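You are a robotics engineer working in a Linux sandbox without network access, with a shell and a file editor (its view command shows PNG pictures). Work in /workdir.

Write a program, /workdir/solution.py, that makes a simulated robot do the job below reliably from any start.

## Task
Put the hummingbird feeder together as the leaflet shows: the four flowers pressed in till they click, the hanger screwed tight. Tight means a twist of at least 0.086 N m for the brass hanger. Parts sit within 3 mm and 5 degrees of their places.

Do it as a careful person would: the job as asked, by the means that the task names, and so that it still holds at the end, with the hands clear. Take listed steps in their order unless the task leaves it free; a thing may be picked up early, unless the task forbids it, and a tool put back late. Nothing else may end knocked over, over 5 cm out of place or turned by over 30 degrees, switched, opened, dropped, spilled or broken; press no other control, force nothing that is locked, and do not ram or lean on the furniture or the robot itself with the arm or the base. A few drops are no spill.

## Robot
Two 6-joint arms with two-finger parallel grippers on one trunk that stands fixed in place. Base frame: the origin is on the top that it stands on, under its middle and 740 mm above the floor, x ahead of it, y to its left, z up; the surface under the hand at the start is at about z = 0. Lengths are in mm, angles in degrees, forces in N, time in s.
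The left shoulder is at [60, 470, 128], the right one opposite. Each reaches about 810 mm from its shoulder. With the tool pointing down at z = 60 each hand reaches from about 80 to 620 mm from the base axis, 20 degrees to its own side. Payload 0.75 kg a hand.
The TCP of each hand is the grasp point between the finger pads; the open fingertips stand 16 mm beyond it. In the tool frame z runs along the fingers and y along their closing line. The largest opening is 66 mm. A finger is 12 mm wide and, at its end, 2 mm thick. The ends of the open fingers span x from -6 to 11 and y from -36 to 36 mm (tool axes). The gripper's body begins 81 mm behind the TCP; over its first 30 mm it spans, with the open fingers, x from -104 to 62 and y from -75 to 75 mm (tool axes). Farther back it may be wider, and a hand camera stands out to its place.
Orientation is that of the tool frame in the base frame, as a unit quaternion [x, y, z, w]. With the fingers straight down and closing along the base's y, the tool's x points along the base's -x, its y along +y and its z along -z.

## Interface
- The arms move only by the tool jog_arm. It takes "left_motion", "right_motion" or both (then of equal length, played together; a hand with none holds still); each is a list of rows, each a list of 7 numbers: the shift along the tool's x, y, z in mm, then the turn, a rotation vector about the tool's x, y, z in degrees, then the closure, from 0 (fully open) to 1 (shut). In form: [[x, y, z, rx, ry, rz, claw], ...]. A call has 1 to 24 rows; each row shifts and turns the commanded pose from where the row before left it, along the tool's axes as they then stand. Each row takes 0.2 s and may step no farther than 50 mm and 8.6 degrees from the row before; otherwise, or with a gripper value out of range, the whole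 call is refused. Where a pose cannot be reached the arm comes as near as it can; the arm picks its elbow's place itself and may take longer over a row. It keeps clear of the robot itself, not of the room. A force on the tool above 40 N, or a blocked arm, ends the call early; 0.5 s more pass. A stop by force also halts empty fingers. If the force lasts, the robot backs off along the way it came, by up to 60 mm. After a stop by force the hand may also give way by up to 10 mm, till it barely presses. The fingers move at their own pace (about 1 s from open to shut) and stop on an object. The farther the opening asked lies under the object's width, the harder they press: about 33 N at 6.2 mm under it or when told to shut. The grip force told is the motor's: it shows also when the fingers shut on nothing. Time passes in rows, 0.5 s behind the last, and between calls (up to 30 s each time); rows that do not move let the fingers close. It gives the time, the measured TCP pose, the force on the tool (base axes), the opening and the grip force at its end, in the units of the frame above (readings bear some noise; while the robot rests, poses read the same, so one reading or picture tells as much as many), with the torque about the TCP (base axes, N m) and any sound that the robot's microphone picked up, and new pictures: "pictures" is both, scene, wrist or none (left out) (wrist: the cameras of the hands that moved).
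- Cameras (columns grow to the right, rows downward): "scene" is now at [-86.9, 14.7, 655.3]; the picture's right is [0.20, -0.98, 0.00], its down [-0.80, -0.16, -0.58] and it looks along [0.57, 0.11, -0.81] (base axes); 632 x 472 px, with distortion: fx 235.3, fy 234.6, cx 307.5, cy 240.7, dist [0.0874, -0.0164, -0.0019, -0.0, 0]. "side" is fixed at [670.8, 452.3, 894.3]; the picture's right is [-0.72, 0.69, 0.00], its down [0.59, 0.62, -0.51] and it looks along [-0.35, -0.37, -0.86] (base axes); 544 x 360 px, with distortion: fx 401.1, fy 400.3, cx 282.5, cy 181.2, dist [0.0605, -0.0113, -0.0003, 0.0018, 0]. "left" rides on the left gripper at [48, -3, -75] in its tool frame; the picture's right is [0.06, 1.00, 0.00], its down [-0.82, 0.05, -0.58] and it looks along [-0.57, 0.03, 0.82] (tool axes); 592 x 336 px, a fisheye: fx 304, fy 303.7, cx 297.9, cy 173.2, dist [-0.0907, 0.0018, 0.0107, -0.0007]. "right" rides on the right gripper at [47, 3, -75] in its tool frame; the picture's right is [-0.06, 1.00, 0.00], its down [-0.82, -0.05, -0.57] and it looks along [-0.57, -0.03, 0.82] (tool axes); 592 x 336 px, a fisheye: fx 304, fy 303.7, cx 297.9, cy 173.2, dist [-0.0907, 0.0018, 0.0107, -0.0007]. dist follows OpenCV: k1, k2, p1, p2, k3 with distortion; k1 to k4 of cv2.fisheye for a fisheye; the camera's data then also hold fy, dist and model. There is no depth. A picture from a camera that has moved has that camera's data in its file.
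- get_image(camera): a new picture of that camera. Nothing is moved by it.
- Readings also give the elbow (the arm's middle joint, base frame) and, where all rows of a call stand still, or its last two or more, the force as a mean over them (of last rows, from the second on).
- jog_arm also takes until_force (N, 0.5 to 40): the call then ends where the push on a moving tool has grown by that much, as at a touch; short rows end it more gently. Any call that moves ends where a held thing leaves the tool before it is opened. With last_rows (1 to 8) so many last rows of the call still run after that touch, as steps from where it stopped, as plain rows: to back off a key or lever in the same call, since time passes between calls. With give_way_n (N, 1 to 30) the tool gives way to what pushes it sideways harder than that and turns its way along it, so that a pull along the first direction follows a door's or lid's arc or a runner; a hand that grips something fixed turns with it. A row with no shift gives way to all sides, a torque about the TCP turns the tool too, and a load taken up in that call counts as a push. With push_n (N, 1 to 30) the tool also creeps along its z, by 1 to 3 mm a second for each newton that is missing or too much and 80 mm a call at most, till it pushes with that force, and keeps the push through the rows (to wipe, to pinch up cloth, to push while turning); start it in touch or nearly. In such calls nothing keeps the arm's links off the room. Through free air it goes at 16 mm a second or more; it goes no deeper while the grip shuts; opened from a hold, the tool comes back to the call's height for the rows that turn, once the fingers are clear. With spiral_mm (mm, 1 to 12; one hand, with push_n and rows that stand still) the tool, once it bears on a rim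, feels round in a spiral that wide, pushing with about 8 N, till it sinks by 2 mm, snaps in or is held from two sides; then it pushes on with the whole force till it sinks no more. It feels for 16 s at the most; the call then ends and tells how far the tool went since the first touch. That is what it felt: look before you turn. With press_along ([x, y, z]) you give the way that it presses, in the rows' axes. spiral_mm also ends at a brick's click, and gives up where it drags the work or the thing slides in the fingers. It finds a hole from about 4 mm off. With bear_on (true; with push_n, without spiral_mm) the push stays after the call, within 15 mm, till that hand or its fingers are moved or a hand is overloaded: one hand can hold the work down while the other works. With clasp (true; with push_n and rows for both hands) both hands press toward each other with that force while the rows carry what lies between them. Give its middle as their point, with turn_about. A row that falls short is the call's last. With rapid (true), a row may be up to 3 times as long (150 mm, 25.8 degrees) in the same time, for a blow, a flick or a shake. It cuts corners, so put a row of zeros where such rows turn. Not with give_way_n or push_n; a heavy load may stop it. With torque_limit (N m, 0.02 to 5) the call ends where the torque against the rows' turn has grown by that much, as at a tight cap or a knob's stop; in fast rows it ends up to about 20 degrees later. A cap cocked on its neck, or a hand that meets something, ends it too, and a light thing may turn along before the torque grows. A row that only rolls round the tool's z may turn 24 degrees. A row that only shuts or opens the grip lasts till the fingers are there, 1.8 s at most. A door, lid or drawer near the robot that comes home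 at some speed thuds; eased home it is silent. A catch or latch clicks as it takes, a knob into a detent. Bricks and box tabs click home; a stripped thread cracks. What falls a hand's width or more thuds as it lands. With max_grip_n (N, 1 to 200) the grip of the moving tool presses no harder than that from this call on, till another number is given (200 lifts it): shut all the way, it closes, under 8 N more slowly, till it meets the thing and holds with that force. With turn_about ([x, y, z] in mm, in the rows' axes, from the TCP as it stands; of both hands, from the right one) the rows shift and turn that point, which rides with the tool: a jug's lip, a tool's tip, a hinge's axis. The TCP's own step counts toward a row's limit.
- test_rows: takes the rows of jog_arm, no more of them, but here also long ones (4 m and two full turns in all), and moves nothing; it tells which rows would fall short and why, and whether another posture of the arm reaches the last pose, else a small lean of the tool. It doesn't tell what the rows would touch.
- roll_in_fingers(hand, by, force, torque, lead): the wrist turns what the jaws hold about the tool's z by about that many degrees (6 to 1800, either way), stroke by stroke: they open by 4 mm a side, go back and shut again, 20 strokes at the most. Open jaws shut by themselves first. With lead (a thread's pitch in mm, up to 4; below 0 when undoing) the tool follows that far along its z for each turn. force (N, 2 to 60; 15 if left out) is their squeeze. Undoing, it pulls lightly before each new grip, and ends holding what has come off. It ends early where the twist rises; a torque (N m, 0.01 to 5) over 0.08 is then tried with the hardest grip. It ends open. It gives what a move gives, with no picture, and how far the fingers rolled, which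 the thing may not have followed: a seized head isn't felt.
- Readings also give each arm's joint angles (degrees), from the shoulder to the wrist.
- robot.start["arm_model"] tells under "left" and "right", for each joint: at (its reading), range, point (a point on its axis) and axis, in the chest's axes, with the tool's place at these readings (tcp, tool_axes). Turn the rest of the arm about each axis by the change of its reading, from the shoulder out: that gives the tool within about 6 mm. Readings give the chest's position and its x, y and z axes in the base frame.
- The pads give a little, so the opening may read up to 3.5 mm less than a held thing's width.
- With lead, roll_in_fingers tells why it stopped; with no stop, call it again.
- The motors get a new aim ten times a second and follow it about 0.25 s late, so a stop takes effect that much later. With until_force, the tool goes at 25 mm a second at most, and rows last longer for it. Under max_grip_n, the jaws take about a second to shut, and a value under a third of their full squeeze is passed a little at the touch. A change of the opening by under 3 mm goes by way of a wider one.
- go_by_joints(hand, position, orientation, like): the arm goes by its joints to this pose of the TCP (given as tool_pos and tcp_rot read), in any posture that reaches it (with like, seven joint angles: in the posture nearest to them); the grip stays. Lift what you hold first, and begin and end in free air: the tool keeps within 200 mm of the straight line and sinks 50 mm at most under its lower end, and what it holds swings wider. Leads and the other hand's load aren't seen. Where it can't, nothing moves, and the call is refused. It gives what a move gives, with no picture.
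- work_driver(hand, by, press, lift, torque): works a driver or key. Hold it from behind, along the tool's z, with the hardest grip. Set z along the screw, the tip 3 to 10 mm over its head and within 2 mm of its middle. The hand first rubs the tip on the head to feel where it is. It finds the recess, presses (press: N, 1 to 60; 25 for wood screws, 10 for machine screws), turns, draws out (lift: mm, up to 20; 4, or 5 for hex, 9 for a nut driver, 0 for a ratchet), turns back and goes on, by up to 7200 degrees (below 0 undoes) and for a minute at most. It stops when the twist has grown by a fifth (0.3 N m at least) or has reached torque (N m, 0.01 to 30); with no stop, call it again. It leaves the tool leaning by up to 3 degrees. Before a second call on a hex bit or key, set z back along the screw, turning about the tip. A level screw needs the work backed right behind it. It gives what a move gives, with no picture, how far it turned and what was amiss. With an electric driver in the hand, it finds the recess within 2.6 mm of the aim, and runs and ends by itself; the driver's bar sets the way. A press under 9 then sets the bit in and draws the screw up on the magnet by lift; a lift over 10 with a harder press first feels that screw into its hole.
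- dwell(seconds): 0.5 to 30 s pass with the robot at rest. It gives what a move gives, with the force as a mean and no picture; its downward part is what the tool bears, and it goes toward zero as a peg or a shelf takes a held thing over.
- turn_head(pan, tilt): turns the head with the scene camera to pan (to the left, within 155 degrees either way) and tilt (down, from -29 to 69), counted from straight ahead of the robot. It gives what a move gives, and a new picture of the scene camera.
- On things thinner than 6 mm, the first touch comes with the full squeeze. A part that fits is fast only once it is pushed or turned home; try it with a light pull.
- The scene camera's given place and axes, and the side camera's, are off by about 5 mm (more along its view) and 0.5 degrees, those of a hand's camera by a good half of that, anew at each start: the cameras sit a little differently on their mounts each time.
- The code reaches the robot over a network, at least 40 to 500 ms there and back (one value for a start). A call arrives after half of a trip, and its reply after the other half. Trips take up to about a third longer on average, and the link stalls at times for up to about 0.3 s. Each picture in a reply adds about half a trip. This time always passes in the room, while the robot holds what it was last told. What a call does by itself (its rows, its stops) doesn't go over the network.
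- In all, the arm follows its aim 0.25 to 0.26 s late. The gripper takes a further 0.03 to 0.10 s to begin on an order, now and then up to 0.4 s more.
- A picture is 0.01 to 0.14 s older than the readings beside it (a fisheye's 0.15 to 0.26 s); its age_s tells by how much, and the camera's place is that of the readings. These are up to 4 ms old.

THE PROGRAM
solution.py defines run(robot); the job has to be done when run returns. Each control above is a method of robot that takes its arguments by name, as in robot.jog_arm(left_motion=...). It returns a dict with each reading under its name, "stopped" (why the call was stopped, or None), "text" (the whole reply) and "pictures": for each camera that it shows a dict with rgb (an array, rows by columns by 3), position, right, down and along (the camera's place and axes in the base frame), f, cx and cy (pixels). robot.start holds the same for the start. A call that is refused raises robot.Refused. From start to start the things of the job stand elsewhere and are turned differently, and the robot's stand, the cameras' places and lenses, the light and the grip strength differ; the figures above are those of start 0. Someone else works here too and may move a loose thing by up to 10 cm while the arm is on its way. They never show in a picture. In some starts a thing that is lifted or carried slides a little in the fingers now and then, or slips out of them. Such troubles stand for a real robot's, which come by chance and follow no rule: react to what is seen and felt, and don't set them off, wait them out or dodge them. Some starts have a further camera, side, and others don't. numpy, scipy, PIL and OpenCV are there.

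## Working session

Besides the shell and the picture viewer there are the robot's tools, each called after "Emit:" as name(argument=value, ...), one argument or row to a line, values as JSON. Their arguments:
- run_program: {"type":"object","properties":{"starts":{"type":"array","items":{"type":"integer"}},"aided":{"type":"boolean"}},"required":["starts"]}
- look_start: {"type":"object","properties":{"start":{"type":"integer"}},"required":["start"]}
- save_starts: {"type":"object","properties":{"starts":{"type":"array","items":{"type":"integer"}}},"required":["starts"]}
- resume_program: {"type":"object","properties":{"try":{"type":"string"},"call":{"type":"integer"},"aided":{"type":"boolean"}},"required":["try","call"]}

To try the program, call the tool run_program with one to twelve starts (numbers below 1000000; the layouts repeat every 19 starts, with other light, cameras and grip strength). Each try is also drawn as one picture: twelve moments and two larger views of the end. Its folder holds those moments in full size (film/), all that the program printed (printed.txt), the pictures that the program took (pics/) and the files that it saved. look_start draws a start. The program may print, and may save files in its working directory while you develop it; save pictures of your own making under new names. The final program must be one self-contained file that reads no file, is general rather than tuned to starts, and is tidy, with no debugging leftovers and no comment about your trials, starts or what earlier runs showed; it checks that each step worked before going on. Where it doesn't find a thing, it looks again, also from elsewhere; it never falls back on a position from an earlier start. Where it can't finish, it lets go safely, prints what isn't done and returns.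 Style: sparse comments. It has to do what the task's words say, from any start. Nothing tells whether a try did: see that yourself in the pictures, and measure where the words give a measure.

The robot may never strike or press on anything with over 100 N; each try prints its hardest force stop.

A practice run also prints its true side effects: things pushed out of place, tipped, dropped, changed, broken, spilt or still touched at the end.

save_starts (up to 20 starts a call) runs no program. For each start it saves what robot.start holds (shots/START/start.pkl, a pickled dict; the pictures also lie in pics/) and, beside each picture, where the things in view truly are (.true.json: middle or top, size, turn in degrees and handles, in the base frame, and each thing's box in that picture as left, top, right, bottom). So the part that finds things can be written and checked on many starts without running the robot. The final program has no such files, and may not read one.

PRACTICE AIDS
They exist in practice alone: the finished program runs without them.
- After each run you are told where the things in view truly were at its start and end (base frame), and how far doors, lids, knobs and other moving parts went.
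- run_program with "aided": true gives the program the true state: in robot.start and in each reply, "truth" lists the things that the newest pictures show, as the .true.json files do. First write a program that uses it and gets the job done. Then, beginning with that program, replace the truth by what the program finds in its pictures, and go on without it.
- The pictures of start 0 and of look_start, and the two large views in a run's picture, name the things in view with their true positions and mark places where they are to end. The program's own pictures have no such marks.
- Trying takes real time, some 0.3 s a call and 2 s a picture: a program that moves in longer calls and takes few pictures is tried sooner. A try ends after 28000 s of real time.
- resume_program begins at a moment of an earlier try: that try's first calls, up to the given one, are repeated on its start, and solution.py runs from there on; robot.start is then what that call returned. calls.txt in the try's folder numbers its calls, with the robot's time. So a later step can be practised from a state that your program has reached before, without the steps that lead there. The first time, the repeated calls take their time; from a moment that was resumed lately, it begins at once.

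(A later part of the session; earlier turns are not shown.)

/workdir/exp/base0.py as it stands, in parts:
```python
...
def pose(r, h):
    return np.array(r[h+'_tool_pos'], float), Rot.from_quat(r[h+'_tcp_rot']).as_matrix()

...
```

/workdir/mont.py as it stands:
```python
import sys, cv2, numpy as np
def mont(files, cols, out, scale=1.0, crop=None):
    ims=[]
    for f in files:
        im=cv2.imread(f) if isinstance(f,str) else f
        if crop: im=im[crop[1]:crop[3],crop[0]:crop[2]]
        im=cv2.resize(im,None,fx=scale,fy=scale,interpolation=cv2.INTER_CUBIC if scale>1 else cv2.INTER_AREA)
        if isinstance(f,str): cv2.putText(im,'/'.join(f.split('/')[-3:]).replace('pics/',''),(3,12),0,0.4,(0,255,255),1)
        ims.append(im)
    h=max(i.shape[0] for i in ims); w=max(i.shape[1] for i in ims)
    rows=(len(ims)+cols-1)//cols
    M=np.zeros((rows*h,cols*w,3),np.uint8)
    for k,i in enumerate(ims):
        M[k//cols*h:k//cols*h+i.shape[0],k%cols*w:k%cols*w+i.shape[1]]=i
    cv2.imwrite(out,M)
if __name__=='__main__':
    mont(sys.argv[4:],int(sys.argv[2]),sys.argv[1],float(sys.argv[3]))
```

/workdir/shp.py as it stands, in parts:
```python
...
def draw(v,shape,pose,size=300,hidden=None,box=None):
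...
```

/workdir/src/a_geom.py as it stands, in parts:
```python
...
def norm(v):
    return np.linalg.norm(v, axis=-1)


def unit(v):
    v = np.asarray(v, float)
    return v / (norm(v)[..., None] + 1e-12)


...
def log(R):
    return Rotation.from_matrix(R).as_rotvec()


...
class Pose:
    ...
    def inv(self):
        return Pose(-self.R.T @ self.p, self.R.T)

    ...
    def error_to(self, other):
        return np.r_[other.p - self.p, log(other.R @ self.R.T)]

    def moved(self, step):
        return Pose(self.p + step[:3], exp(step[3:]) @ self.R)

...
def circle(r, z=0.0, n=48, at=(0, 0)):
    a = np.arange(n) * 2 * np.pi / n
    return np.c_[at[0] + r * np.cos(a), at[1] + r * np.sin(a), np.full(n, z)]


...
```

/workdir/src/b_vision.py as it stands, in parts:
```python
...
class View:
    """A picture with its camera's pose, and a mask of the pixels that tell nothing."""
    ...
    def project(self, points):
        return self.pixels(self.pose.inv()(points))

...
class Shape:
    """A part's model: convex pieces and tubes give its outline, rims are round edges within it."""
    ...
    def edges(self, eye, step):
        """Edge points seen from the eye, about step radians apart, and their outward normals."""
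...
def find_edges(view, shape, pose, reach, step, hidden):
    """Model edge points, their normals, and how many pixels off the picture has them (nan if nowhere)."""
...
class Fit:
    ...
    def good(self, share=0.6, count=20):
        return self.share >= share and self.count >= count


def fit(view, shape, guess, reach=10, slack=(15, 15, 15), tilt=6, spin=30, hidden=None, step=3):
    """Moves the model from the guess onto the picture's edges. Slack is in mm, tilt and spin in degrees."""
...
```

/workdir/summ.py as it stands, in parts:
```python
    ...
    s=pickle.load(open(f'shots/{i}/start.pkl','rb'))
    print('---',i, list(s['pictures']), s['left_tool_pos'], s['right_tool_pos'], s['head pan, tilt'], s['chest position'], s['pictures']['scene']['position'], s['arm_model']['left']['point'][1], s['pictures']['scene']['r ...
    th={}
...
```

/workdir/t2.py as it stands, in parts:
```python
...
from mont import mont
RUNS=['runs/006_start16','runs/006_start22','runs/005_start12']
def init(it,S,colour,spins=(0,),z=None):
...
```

View /workdir/v/a.png

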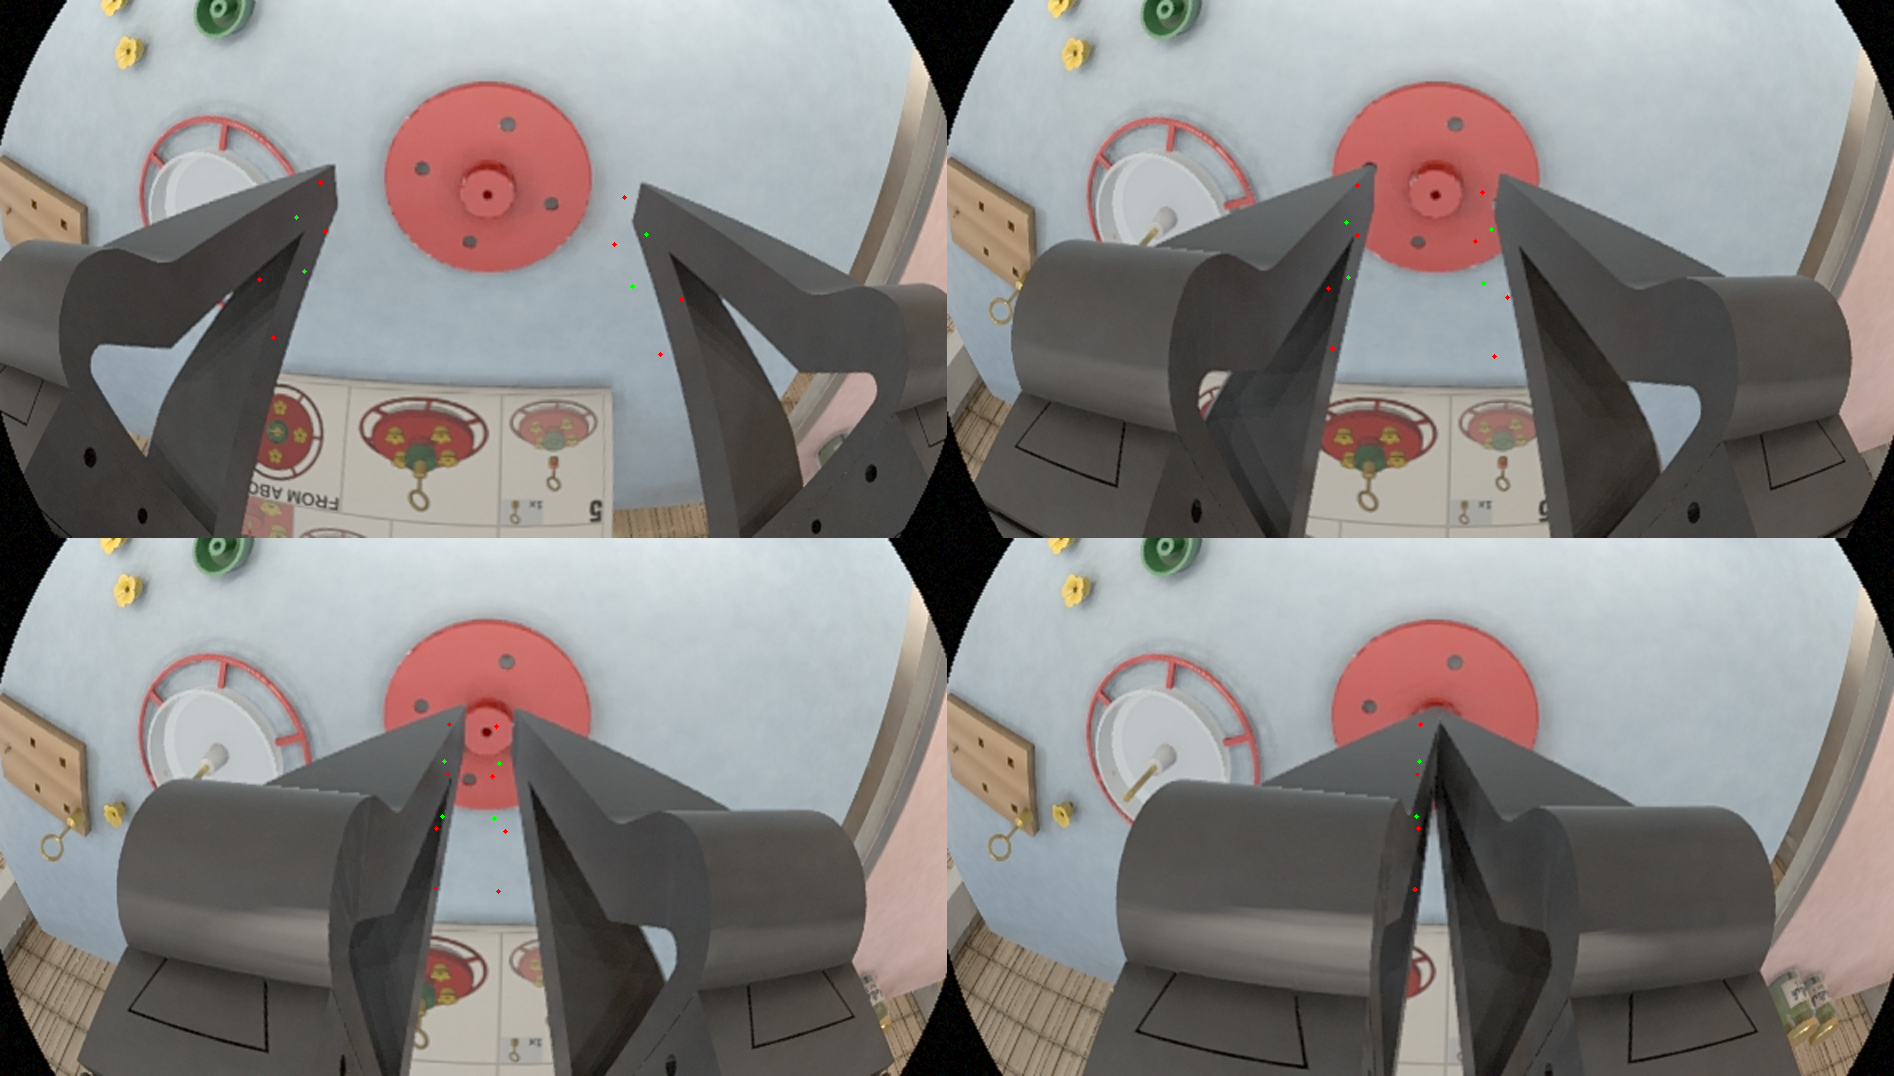

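```bash
cd /workdir; cat > t3.py <<'E'
exec(open('shp.py').read())
from mont import mont
from scipy.optimize import least_squares
D=pickle.load(open('runs/006_start22/log.pkl','rb'))
V={}
for p in D['pics']:
    if p['tag']=='claw' and p['h']=='left':
        T=Pose(p['r']['left_tool_pos'],Rotation.from_quat(p['r']['left_tcp_rot']).as_matrix())
        v=View(p['pic']); v.pose=T.inv()*v.pose; V[round(p['r']['left_grip_width'])]=(v,p['r']['left_grip_width'])
def tri(obs):
    def res(X): 
        return np.concatenate([V[w][0].project(np.array([X[0],s*(V[w][1]/2+X[1])+4.2,X[2]]))-((np.array([u%947,vv%538])+.5)/1.6-.5) for w,s,u,vv in obs])
    r=least_squares(res,[0,0,0.]); return r.x.round(1),np.abs(r.fun).max().round(1)
print('tipfar',tri([(66,-1,334,166),(66,1,641,183),(26,-1,1375,165),(26,1,1499,174),(10,-1,465,704),(10,1,514,708)]))
print('tipnear',tri([(66,-1,337,205),(66,1,632,220),(26,-1,1374,205),(26,1,1495,212)]))
print('hole apex',tri([(66,-1,304,231),(66,1,670,251),(26,-1,1353,236),(26,1,1518,244),(10,1,528,780)]))
print('notch',tri([(66,-1,165,262),(66,1,815,293),(26,-1,1268,271),(26,1,1610,289),(10,-1,402,811),(10,1,618,824),(0,1,1540,823)]))
print('cyl top in',tri([(66,-1,105,249),(66,1,870,286),(26,-1,1220,254),(26,1,1660,278),(10,-1,372,796),(10,1,665,811),(0,1,1580,806)]))
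print('cyl top out',tri([(26,-1,1068,240),(26,1,1795,277),(10,-1,170,780),(10,1,820,812),(0,-1,1178,782),(0,1,1715,807)]))
print('cyl side out',tri([(26,-1,1011,335),(26,1,1851,365),(10,-1,118,890),(10,1,866,915),(0,-1,1117,895),(0,1,1776,915)]))
print('hole c1',tri([(66,-1,170,347),(66,1,800,372),(26,1,1620,382),(10,1,578,921),(0,1,1505,921)]))
E
python3 t3.py
```

```text
tipfar (array([ 8.9,  0.5, 19.5]), np.float64(3.3))
tipnear (array([-1.1,  0.8, 20.1]), np.float64(2.7))
hole apex (array([ 3. ,  2.1, -0. ]), np.float64(3.1))
notch (array([ 19.3,   6.8, -35.6]), np.float64(16.4))
cyl top in (array([ 26.1,   8. , -43.1]), np.float64(19.9))
cyl top out (array([ 25.6,  28.5, -40.7]), np.float64(11.7))
cyl side out (array([ 24.6,  27.3, -55.5]), np.float64(6.9))
hole c1 (array([ 14.7,   2.6, -45.4]), np.float64(11.4))
```

```bash
cd /workdir; cat > t3.py <<'E'
exec(open('shp.py').read())
from mont import mont
from scipy.spatial import cKDTree
def fingers(P,w):
    wedge=np.array([[P['x0'],0,16],[P['x1'],0,16],[P['x0'],P['t'],16],[P['x1'],P['t'],16],[P['xa'],P['ya'],-60],[P['xb'],P['ya'],-40],[P['xo'],P['yo'],-40],[P['xa'],P['yo'],-60]])
    cyl=np.vstack([circle(P['rc'],y,40,(P['xc'],P['zc']))[:,[0,2,1]] for y in (P['y0'],P['y1'])])
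    return Shape('dark',[(h+[0,w/2,0])*[1,s,1] for h in (wedge,cyl) for s in (1,-1)])
P=dict(x0=-5,x1=5,t=1,xa=-12,ya=0,xb=17,xo=14,yo=22,xc=13,zc=-52,rc=10,y0=5,y1=28)
items=[]
def add(pic,r,h,key):
    T=Pose(r[h+'_tool_pos'],Rotation.from_quat(r[h+'_tcp_rot']).as_matrix())
    v=View(pic); v.pose=T.inv()*v.pose
    v.hidden[:,:90]=255; v.hidden[:,-90:]=255; v.hidden[300:]=255; v.hidden[215:,:200]=255; v.hidden[215:,-200:]=255
    items.append(dict(v=v,w=r[h+'_grip_width'],key=key,pose=Pose()))
for run in ('006_start22','006_start16','005_start12'):
    D=pickle.load(open('runs/%s/log.pkl'%run,'rb'))
    for p in D['pics']:
        if p['tag']=='claw' and p['r'][p['h']+'_grip_width']>5: add(p['pic'],p['r'],p['h'],run+p['h'])
for f in sorted(glob.glob('shots/*/start.pkl')):
    s=pickle.load(open(f,'rb'))
    for h in ('left','right'): add(s['pictures'][h],s,h,f+h)
print(len(items))
free=['x0','t','xa','ya','xo','yo','xc','zc','rc','y1']
for it in range(10):
    A=np.zeros((len(free),)*2); b=np.zeros(len(free)); st=[]; offs=[]
    for x in items:
        v=x['v']; S=fingers(P,x['w']); Sd=[fingers({**P,k:P[k]+.05},x['w']) for k in free]
        F=fit(v,S,Pose(),reach=24,slack=4,tilt=.3,spin=.3) ; x['pose']=F.pose; x['fit']=F
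        if not F.good(.3): continue
        st.append((F.share,F.spread)); offs.append(F.pose.p)
        sp=6 if it<5 else 3
        X,Dn,off=find_edges(v,S,F.pose,sp,2,v.hidden); ok=np.isfinite(off); X,Dn,off=X[ok],Dn[ok],off[ok]
        e=(F.pose.inv()*v.pose).p; f=v.f[0]; ray=unit(X-e)
        def dist(Sx):
            Y,N=Sx.edges(e,.7/f); _,k=cKDTree(np.c_[unit(Y-e)*f,N*3]).query(np.c_[ray*f,Dn*3])
            return ((unit(Y[k]-e)-ray)*N[k]).sum(1)*f
        d0=dist(S); Js=np.clip(np.array([(dist(s)-d0)/.05 for s in Sd]).T,-12,12)
        Jp=np.c_[Dn,np.cross(X-S.middle,Dn)]*(f/norm(X-e))[:,None]
        w=1/(1+(off/(sp/3))**2)**2
        H=Jp.T@(Jp*w[:,None])+np.diag([.03]*3+[.25/np.radians(.3)**2]*3); C=Js.T@(Jp*w[:,None])
        A+=Js.T@(Js*w[:,None])-C@np.linalg.solve(H,C.T); b+=Js.T@(w*off)-C@np.linalg.solve(H,Jp.T@(w*off))
    d=np.linalg.solve(A+np.eye(len(free))*3.0,b)
    for k,x in zip(free,np.clip(d,-2.5,2.5)): P[k]=round(P[k]+x,2)
    print(it,len(st),np.mean(st,0),np.mean(offs,0),np.std(offs,0),{k:float(P[k]) for k in free})
for x in items[:24]: print(x['key'],x['w'],round(x['fit'].share,2),x['pose'].p,np.degrees(log(x['pose'].R)))
mont([draw(x['v'],fingers(P,x['w']),x['pose'],620,box=(296,200,460))[100:520] for x in [items[i] for i in (0,1,2,3,30,41)]],3,'v/a.png')
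E
time python3 t3.py
```

```text
81
0 71 [0.39 0.78] [ 3.22 -0.12  5.23] [2.55 1.98 4.17] {'x0': -3.62, 't': 0.79, 'xa': -14.5, 'ya': 1.86, 'xo': 15.55, 'yo': 23.94, 'xc': 12.39, 'zc': -49.99, 'rc': 10.72, 'y1': 28.0}
1 81 [0.65 0.22] [ 2.34 -0.02  5.93] [2.62 1.94 4.01] {'x0': -2.56, 't': 1.57, 'xa': -17.0, 'ya': 3.5, 'xo': 15.71, 'yo': 24.33, 'xc': 12.48, 'zc': -50.03, 'rc': 10.66, 'y1': 28.0}
2 81 [0.66 0.22] [ 1.47 -0.03  7.81] [2.6  1.96 3.86] {'x0': -1.51, 't': 1.85, 'xa': -19.5, 'ya': 4.68, 'xo': 15.98, 'yo': 24.58, 'xc': 12.69, 'zc': -50.43, 'rc': 10.71, 'y1': 28.0}
3 81 [0.72 0.21] [ 0.84 -0.03  9.24] [2.59 1.97 3.83] {'x0': -0.39, 't': 2.27, 'xa': -22.0, 'ya': 5.19, 'xo': 16.37, 'yo': 24.72, 'xc': 13.05, 'zc': -50.69, 'rc': 10.52, 'y1': 27.81}
4 81 [0.79 0.15] [ 0.54 -0.03  9.53] [2.57 1.97 3.66] {'x0': -0.36, 't': 2.33, 'xa': -24.02, 'ya': 5.63, 'xo': 16.51, 'yo': 24.95, 'xc': 13.06, 'zc': -50.66, 'rc': 10.53, 'y1': 28.23}
5 81 [0.8  0.12] [ 0.71 -0.03  8.75] [2.55 1.98 3.48] {'x0': -0.62, 't': 2.32, 'xa': -24.75, 'ya': 5.84, 'xo': 16.6, 'yo': 24.89, 'xc': 13.14, 'zc': -50.71, 'rc': 10.48, 'y1': 28.19}
6 81 [0.81 0.12] [ 0.86 -0.02  8.22] [2.53 1.98 3.38] {'x0': -0.96, 't': 2.35, 'xa': -25.55, 'ya': 6.09, 'xo': 16.53, 'yo': 25.34, 'xc': 13.32, 'zc': -50.93, 'rc': 10.45, 'y1': 28.22}
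7 81 [0.82 0.11] [ 1.04 -0.02  7.57] [2.52 1.98 3.33] {'x0': -1.29, 't': 2.38, 'xa': -26.2, 'ya': 6.29, 'xo': 16.58, 'yo': 25.38, 'xc': 13.47, 'zc': -51.15, 'rc': 10.43, 'y1': 28.28}
8 81 [0.83 0.11] [ 1.19 -0.04  7.05] [2.51 1.95 3.14] {'x0': -1.53, 't': 2.5, 'xa': -26.74, 'ya': 6.46, 'xo': 16.64, 'yo': 25.42, 'xc': 13.51, 'zc': -51.24, 'rc': 10.41, 'y1': 28.58}
9 81 [0.83 0.11] [ 1.3  -0.04  6.55] [2.51 1.95 3.11] {'x0': -1.79, 't': 2.69, 'xa': -27.38, 'ya': 6.67, 'xo': 16.6, 'yo': 25.81, 'xc': 13.57, 'zc': -51.32, 'rc': 10.38, 'y1': 29.06}
006_start22left 46.0 0.85 [2.53 3.37 8.04] [-0.08 -0.11 -0.19]
006_start22left 26.0 0.76 [2.6  3.31 7.36] [ 0.15 -0.14 -0.11]
006_start22left 9.9 0.82 [3.2  3.42 4.9 ] [-0.21 -0.19 -0.18]
006_start22left 65.7 0.86 [2.42 3.38 7.72] [-0.11  0.03  0.03]
006_start22right 46.1 0.88 [-0.67 -1.48  6.31] [-0.18 -0.02  0.01]
006_start22right 25.8 0.84 [-0.21 -1.25  4.5 ] [-0.14 -0.09 -0.04]
006_start22right 10.0 0.87 [ 0.27 -1.37  3.05] [ 0.12 -0.19  0.16]
006_start22right 66.0 0.81 [-0.55 -1.26  6.69] [-0.08  0.05  0.13]
006_start16left 46.0 0.85 [ 0.02 -2.44  8.73] [ 0.15 -0.19  0.11]
006_start16left 26.1 0.68 [ 0.52 -2.75  6.96] [0.42 0.02 0.03]
006_start16left 10.1 0.79 [ 0.89 -2.54  6.35] [ 0.14 -0.21  0.05]
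006_start16left 66.1 0.82 [ 0.3  -2.41  8.64] [-0.02 -0.06  0.03]
006_start16right 45.9 0.87 [3.1  1.1  8.59] [-0.11 -0.1  -0.21]
006_start16right 25.8 0.75 [3.97 1.48 5.78] [-0.37 -0.    0.03]
006_start16right 9.6 0.86 [4.21 1.37 4.77] [ 0.08 -0.3  -0.2 ]
006_start16right 66.0 0.86 [3.29 1.15 8.56] [-0.01  0.02 -0.21]
005_start12right 32.9 0.84 [-1.37 -0.94 11.92] [ 0.02  0.15 -0.01]
005_start12right 20.2 0.76 [-1.5  -0.69 10.86] [-0.36  0.13  0.1 ]
005_start12right 65.8 0.87 [-1.66 -0.92 12.49] [-0.18  0.22 -0.  ]
shots/0/start.pklleft 65.9 0.84 [ 0.92 -0.53  6.83] [ 0.29  0.05 -0.13]
shots/0/start.pklright 66.0 0.86 [3.08 0.22 7.96] [-0.24  0.15  0.1 ]
shots/1/start.pklleft 66.3 0.85 [1.62 1.19 5.45] [0.18 0.24 0.16]
shots/1/start.pklright 65.8 0.84 [ 3.11 -3.76  2.19] [-0.15  0.14  0.18]
shots/10/start.pklleft 66.3 0.84 [-2.39 -0.53 11.46] [0.11 0.13 0.2 ]
real	0m43.516s
user	0m41.812s
sys	0m1.695s
```

View /workdir/v/a.png

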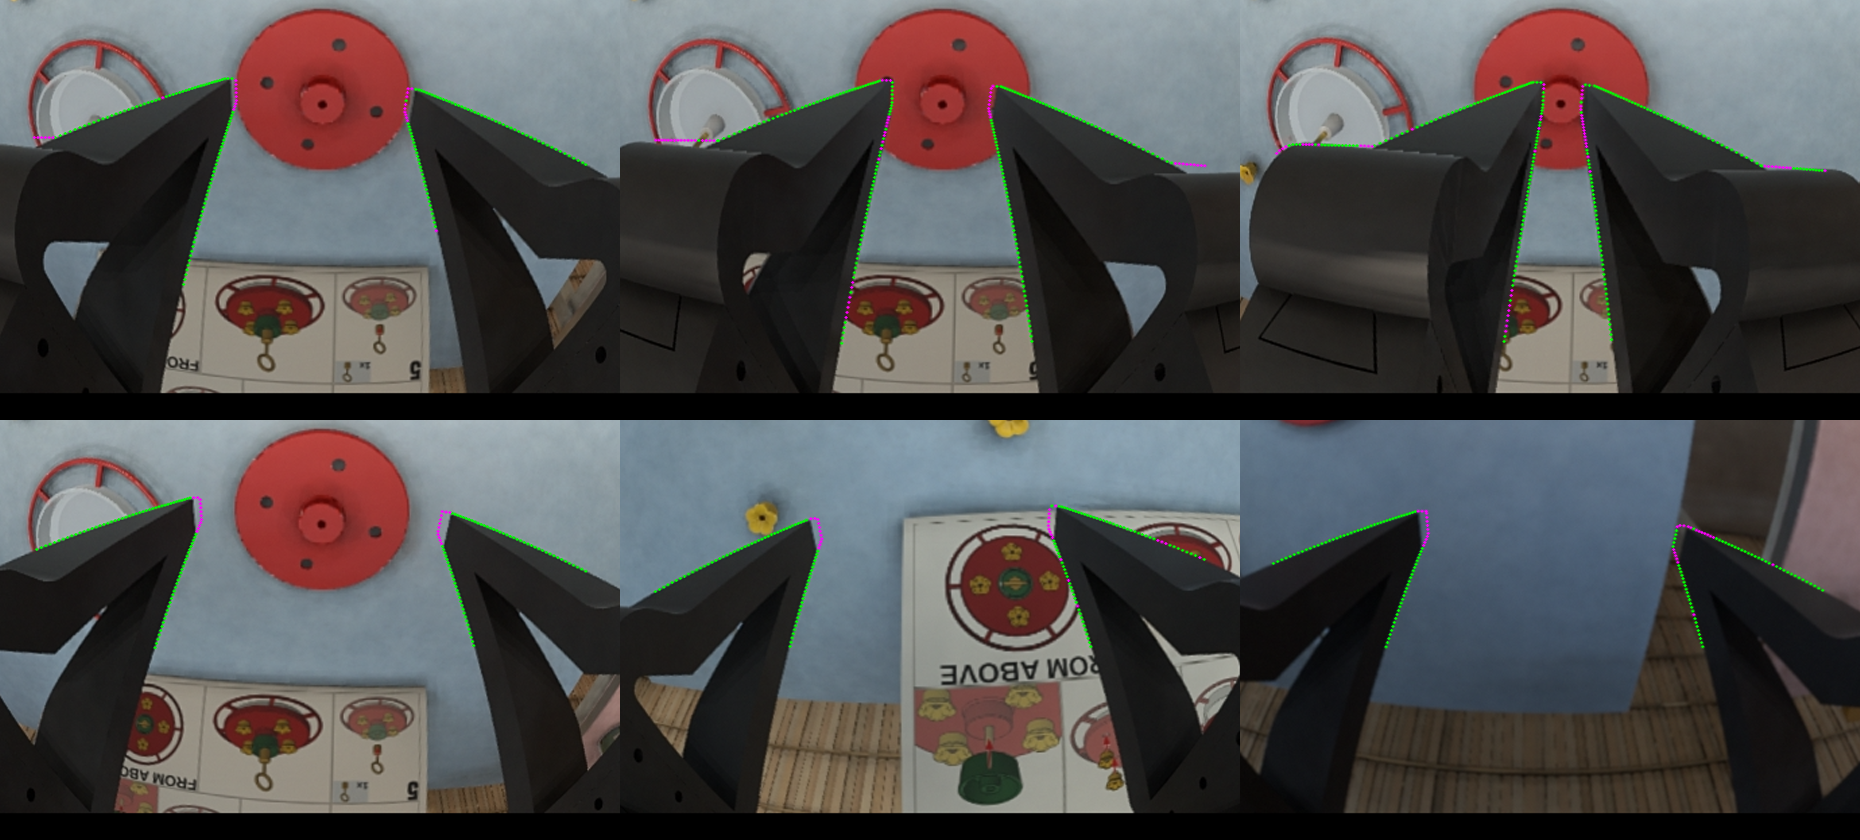

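```bash
cd /workdir; python3 - <<'E'
s=open('t3.py').read()
a=s.index("free=['x0'")
s=s[:a]+'''
P=dict(x0=-4,x1=6,t=1.5,xa=-25,ya=5,xb=17,xo=17,yo=24,xc=14,zc=-46,rc=10.4,y0=5,y1=28,zt=16)
free=['x0','x1','zt','t','xa','ya','xo','yo','xc','zc','rc','y1']
keys=sorted({x['key'] for x in items}); pose={}
for x in items:
    if x['w']>60: pose[x['key']]=fit(x['v'],fingers(P,x['w']),Pose(),reach=24,slack=2,tilt=.3,spin=.3).pose
for it in range(16):
    A=np.zeros((len(free),)*2); b=np.zeros(len(free)); st=[]; back={}
    sp=10 if it<4 else 6 if it<8 else 3
    for key in keys:
        H=np.diag([1/2.5**2]*3+[1/np.radians(.3)**2]*3); g=H@pose[key].error_to(Pose()); C=np.zeros((len(free),6))
        for x in items:
            if x['key']!=key: continue
            v=x['v']; S=fingers(P,x['w']); Sd=[fingers({**P,k:P[k]+.05},x['w']) for k in free]; x['pose']=pose[key]
            X,Dn,off=find_edges(v,S,pose[key],sp,2,v.hidden); ok=np.isfinite(off); st.append(np.mean(abs(off)<1)); X,Dn,off=X[ok],Dn[ok],off[ok]
            e=(pose[key].inv()*v.pose).p; f=v.f[0]; ray=unit(X-e)
            def dist(Sx):
                Y,N=Sx.edges(e,.7/f); _,k=cKDTree(np.c_[unit(Y-e)*f,N*3]).query(np.c_[ray*f,Dn*3])
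                return ((unit(Y[k]-e)-ray)*N[k]).sum(1)*f
            d0=dist(S); Js=np.clip(np.array([(dist(s)-d0)/.05 for s in Sd]).T,-12,12)
            Jp=np.c_[Dn,np.cross(X,Dn)]*(f/norm(X-e))[:,None]
            w=1/(1+(off/(sp/2.5))**2)**2*(.1 if it<8 else .5)
            H+=Jp.T@(Jp*w[:,None]); C+=Js.T@(Jp*w[:,None]); g+=Jp.T@(w*off)
            A+=Js.T@(Js*w[:,None]); b+=Js.T@(w*off)
        A-=C@np.linalg.solve(H,C.T); b-=C@np.linalg.solve(H,g); back[key]=H,g,C
    d=np.linalg.solve(A+np.eye(len(free))*.5,b); d*=min(1,3/abs(d).max())
    for k,x in zip(free,d): P[k]=round(P[k]+x,2)
    for key,(H,g,C) in back.items(): pose[key]=pose[key].moved(np.linalg.solve(H,g-C.T@d))
    offs=[p.p for p in pose.values()]
    if it%3==0: print(it,np.mean(st).round(2),np.mean(offs,0),np.std(offs,0),{k:float(P[k]) for k in free})
for x in items[:20]:
    F=fit(x['v'],fingers(P,x['w']),Pose(),reach=24,slack=3,tilt=.3,spin=.3)
    print(x['key'],x['w'],round(F.share,2),F.pose.p,x['pose'].p,np.degrees(log(x['pose'].R)))
mont([draw(x['v'],fingers(P,x['w']),x['pose'],620,box=(296,200,460))[100:520] for x in [items[i] for i in (0,1,2,3,30,41)]],3,'v/a.png')
'''
s=s.replace("0,16]","0,P['zt']]").replace("P['t'],16]","P['t'],P['zt']]")
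open('t3.py','w').write(s)
E
time python3 t3.py
```

```text
81
0 0.86 [ 2.37 -0.08  0.89] [2.54 1.91 3.14] {'x0': -3.7, 'x1': 6.25, 'zt': 15.34, 't': 1.67, 'xa': -28.0, 'ya': 6.36, 'xo': 17.39, 'yo': 24.59, 'xc': 14.03, 'zc': -45.96, 'rc': 10.58, 'y1': 27.9}
3 0.93 [ 0.83 -0.08  0.41] [2.56 1.92 3.15] {'x0': -2.13, 'x1': 7.74, 'zt': 15.63, 't': 1.86, 'xa': -29.93, 'ya': 7.72, 'xo': 18.85, 'yo': 26.03, 'xc': 12.63, 'zc': -44.16, 'rc': 11.99, 'y1': 29.19}
6 0.94 [ 0.23 -0.08  0.2 ] [2.56 1.92 3.14] {'x0': -1.54, 'x1': 8.35, 'zt': 15.82, 't': 1.84, 'xa': -29.22, 'ya': 7.69, 'xo': 19.47, 'yo': 26.15, 'xc': 11.85, 'zc': -43.29, 'rc': 12.64, 'y1': 29.7}
9 0.95 [ 0.   -0.08  0.11] [2.58 1.91 3.21] {'x0': -1.31, 'x1': 8.59, 'zt': 15.92, 't': 1.84, 'xa': -28.94, 'ya': 7.68, 'xo': 19.67, 'yo': 26.33, 'xc': 10.99, 'zc': -42.77, 'rc': 13.25, 'y1': 30.13}
12 0.95 [-0.06 -0.08  0.05] [2.58 1.91 3.22] {'x0': -1.25, 'x1': 8.65, 'zt': 15.98, 't': 1.84, 'xa': -28.87, 'ya': 7.67, 'xo': 19.7, 'yo': 26.54, 'xc': 10.94, 'zc': -42.67, 'rc': 13.22, 'y1': 30.28}
15 0.95 [-0.13 -0.08 -0.04] [2.58 1.91 3.22] {'x0': -1.18, 'x1': 8.72, 'zt': 16.07, 't': 1.83, 'xa': -28.85, 'ya': 7.69, 'xo': 19.75, 'yo': 26.65, 'xc': 10.93, 'zc': -42.75, 'rc': 13.24, 'y1': 30.34}
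006_start22left 46.0 0.95 [1.23 3.38 1.27] [1.14 3.42 1.24] [ 0.07 -0.2   0.06]
006_start22left 26.0 0.84 [1.14 3.46 1.51] [1.14 3.42 1.24] [ 0.07 -0.2   0.06]
006_start22left 9.9 0.74 [ 3.35  3.02 -4.87] [1.14 3.42 1.24] [ 0.07 -0.2   0.06]
006_start22left 65.7 1.0 [0.98 3.39 0.99] [1.14 3.42 1.24] [ 0.07 -0.2   0.06]
006_start22right 46.1 0.97 [-1.91 -1.5  -0.05] [-1.85 -1.36 -0.2 ] [-0.05  0.06  0.03]
006_start22right 25.8 0.87 [-1.56 -1.35 -1.12] [-1.85 -1.36 -0.2 ] [-0.05  0.06  0.03]
006_start22right 10.0 0.69 [ 1.03 -0.97 -7.21] [-1.85 -1.36 -0.2 ] [-0.05  0.06  0.03]
006_start22right 66.0 0.95 [-1.93 -1.28  0.31] [-1.85 -1.36 -0.2 ] [-0.05  0.06  0.03]
006_start16left 46.0 0.92 [-1.28 -2.46  2.09] [-1.25 -2.45  2.23] [ 0.02 -0.13  0.03]
006_start16left 26.1 0.81 [-1.47 -2.45  2.54] [-1.25 -2.45  2.23] [ 0.02 -0.13  0.03]
006_start16left 10.1 0.77 [ 0.47 -2.6  -1.81] [-1.25 -2.45  2.23] [ 0.02 -0.13  0.03]
006_start16left 66.1 0.93 [-1.15 -2.42  2.02] [-1.25 -2.45  2.23] [ 0.02 -0.13  0.03]
006_start16right 45.9 0.97 [1.82 1.11 1.86] [1.86 1.19 1.8 ] [ 0.03 -0.12 -0.17]
006_start16right 25.8 0.86 [1.97 1.12 1.45] [1.86 1.19 1.8 ] [ 0.03 -0.12 -0.17]
006_start16right 9.6 0.92 [ 3.99  1.45 -3.81] [1.86 1.19 1.8 ] [ 0.03 -0.12 -0.17]
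006_start16right 66.0 1.0 [1.86 1.14 1.87] [1.86 1.19 1.8 ] [ 0.03 -0.12 -0.17]
005_start12right 32.9 0.92 [-2.87 -0.91  6.35] [-3.09 -0.89  6.15] [-0.17  0.14 -0.02]
005_start12right 20.2 0.61 [-2.16 -0.46  3.36] [-3.09 -0.89  6.15] [-0.17  0.14 -0.02]
005_start12right 65.8 1.0 [-3.07 -0.94  6.04] [-3.09 -0.89  6.15] [-0.17  0.14 -0.02]
shots/0/start.pklleft 65.9 0.99 [-0.47 -0.47  0.34] [-0.48 -0.52  0.37] [ 0.21  0.   -0.14]
real	0m45.906s
user	0m45.096s
sys	0m0.615s
```

View /workdir/v/a.png

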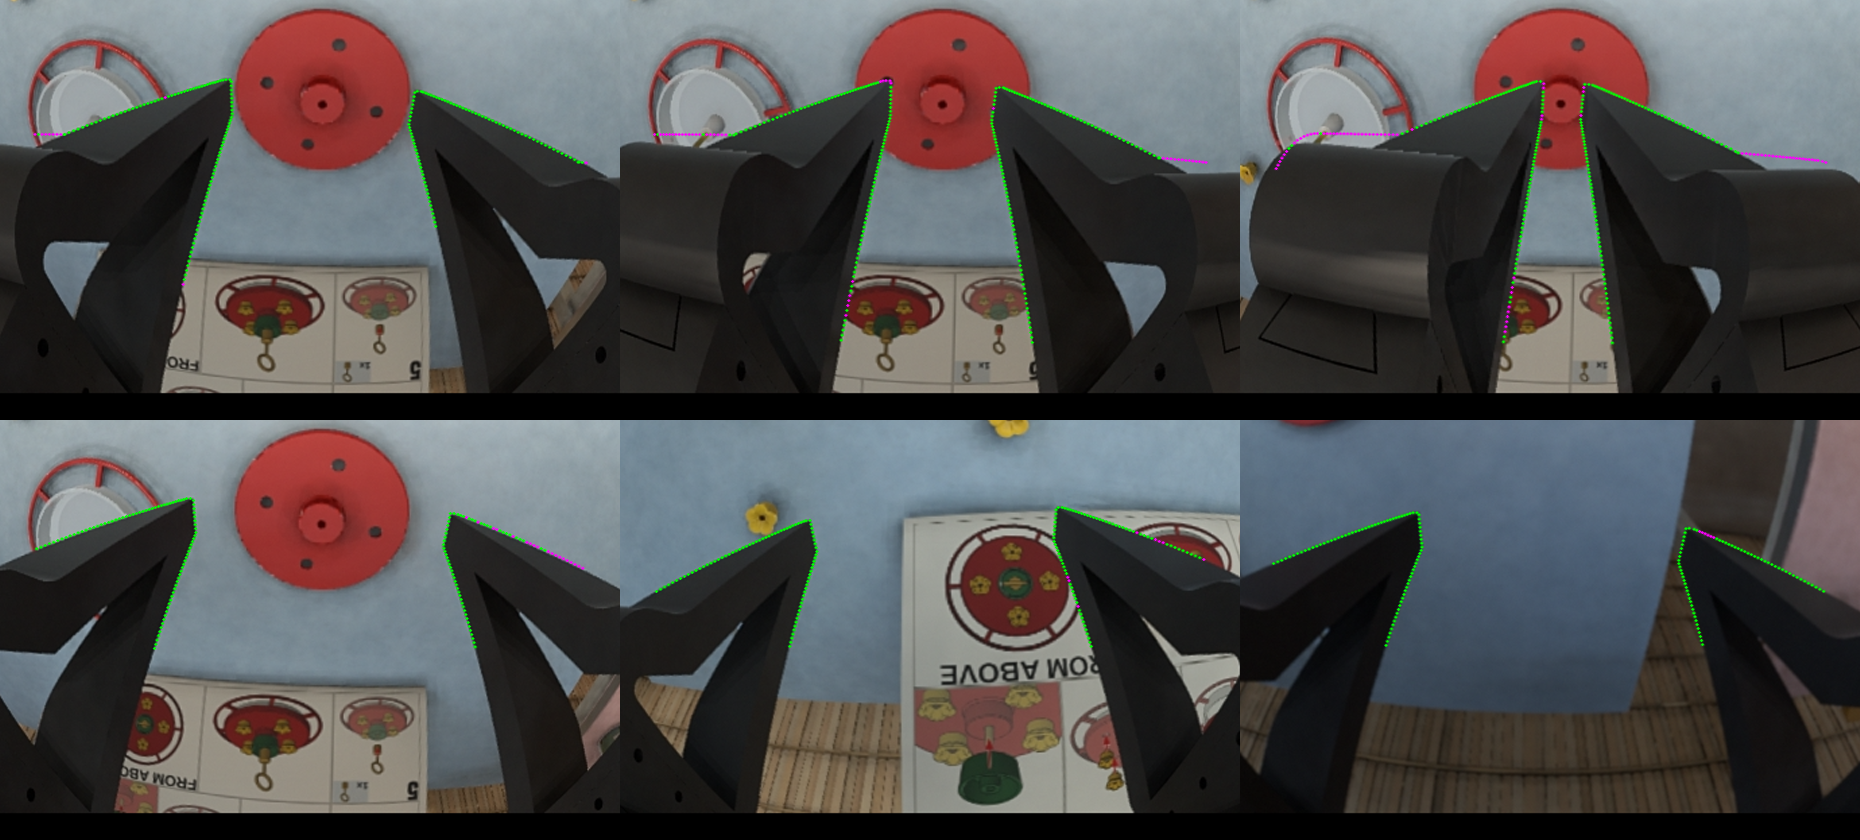

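```bash
cd /workdir
cat > t4.py <<'E'
exec(open('shp.py').read())
from mont import mont
D=pickle.load(open('runs/006_start22/log.pkl','rb'))
print([(i,p['h'][0],p['tag'][:12]) for i,p in enumerate(D['pics']) if p['tag']!='claw'])
def crop(i,x,y,w): return cv2.resize(np.ascontiguousarray(D['pics'][i]['pic']['rgb'][max(0,y-w//2):y+w//2,x-w//2:x+w//2,::-1]),None,fx=480/w,fy=480/w,interpolation=cv2.INTER_CUBIC)
b=[i for i,p in enumerate(D['pics']) if 'basin' in p['tag']]; h=[i for i,p in enumerate(D['pics']) if 'hanger' in p['tag']]; c=[i for i,p in enumerate(D['pics']) if 'cover' in p['tag']]; u=[i for i,p in enumerate(D['pics']) if 'cup' in p['tag']]
mont([crop(b[0],296,140,280),crop(b[4],296,140,280),crop(c[4],296,150,280),crop(h[0],296,140,180),crop(h[4],296,160,220),crop(u[4],296,140,150)],3,'v/a.png')
E
python3 t4.py
```

```text
[(0, 'l', 'feeder basin'), (1, 'l', 'feeder basin'), (2, 'l', 'feeder basin'), (3, 'l', 'feeder basin'), (4, 'l', 'feeder basin'), (5, 'l', 'feeder basin'), (6, 'l', 'feeder basin'), (7, 'l', 'feeder basin'), (8, 'l', 'feeder basin'), (9, 'l', 'feeder basin'), (10, 'l', 'feeder cover'), (11, 'l', 'feeder cover'), (12, 'l', 'feeder cover'), (13, 'l', 'feeder cover'), (14, 'l', 'feeder cover'), (15, 'l', 'feeder cover'), (16, 'l', 'feeder cover'), (17, 'l', 'feeder cover'), (18, 'l', 'feeder cover'), (19, 'l', 'feeder cover'), (20, 'l', 'ant guard cu'), (21, 'l', 'ant guard cu'), (22, 'l', 'ant guard cu'), (23, 'l', 'ant guard cu'), (24, 'l', 'ant guard cu'), (25, 'l', 'ant guard cu'), (26, 'l', 'ant guard cu'), (27, 'l', 'ant guard cu'), (28, 'l', 'ant guard cu'), (29, 'l', 'ant guard cu'), (35, 'r', 'feeder basin'), (36, 'r', 'feeder basin'), (37, 'r', 'feeder basin'), (38, 'r', 'brass hanger'), (39, 'r', 'brass hanger'), (40, 'r', 'brass hanger'),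 (41, 'r', 'brass hanger'), (42, 'r', 'brass hanger'), (43, 'r', 'brass hanger'), (44, 'r', 'brass hanger'), (45, 'r', 'brass hanger'), (46, 'r', 'brass hanger'), (47, 'r', 'brass hanger'), (48, 'r', 'flower'), (49, 'r', 'flower'), (50, 'r', 'flower'), (51, 'r', 'flower'), (52, 'r', 'flower'), (53, 'r', 'flower'), (54, 'r', 'flower')]
```

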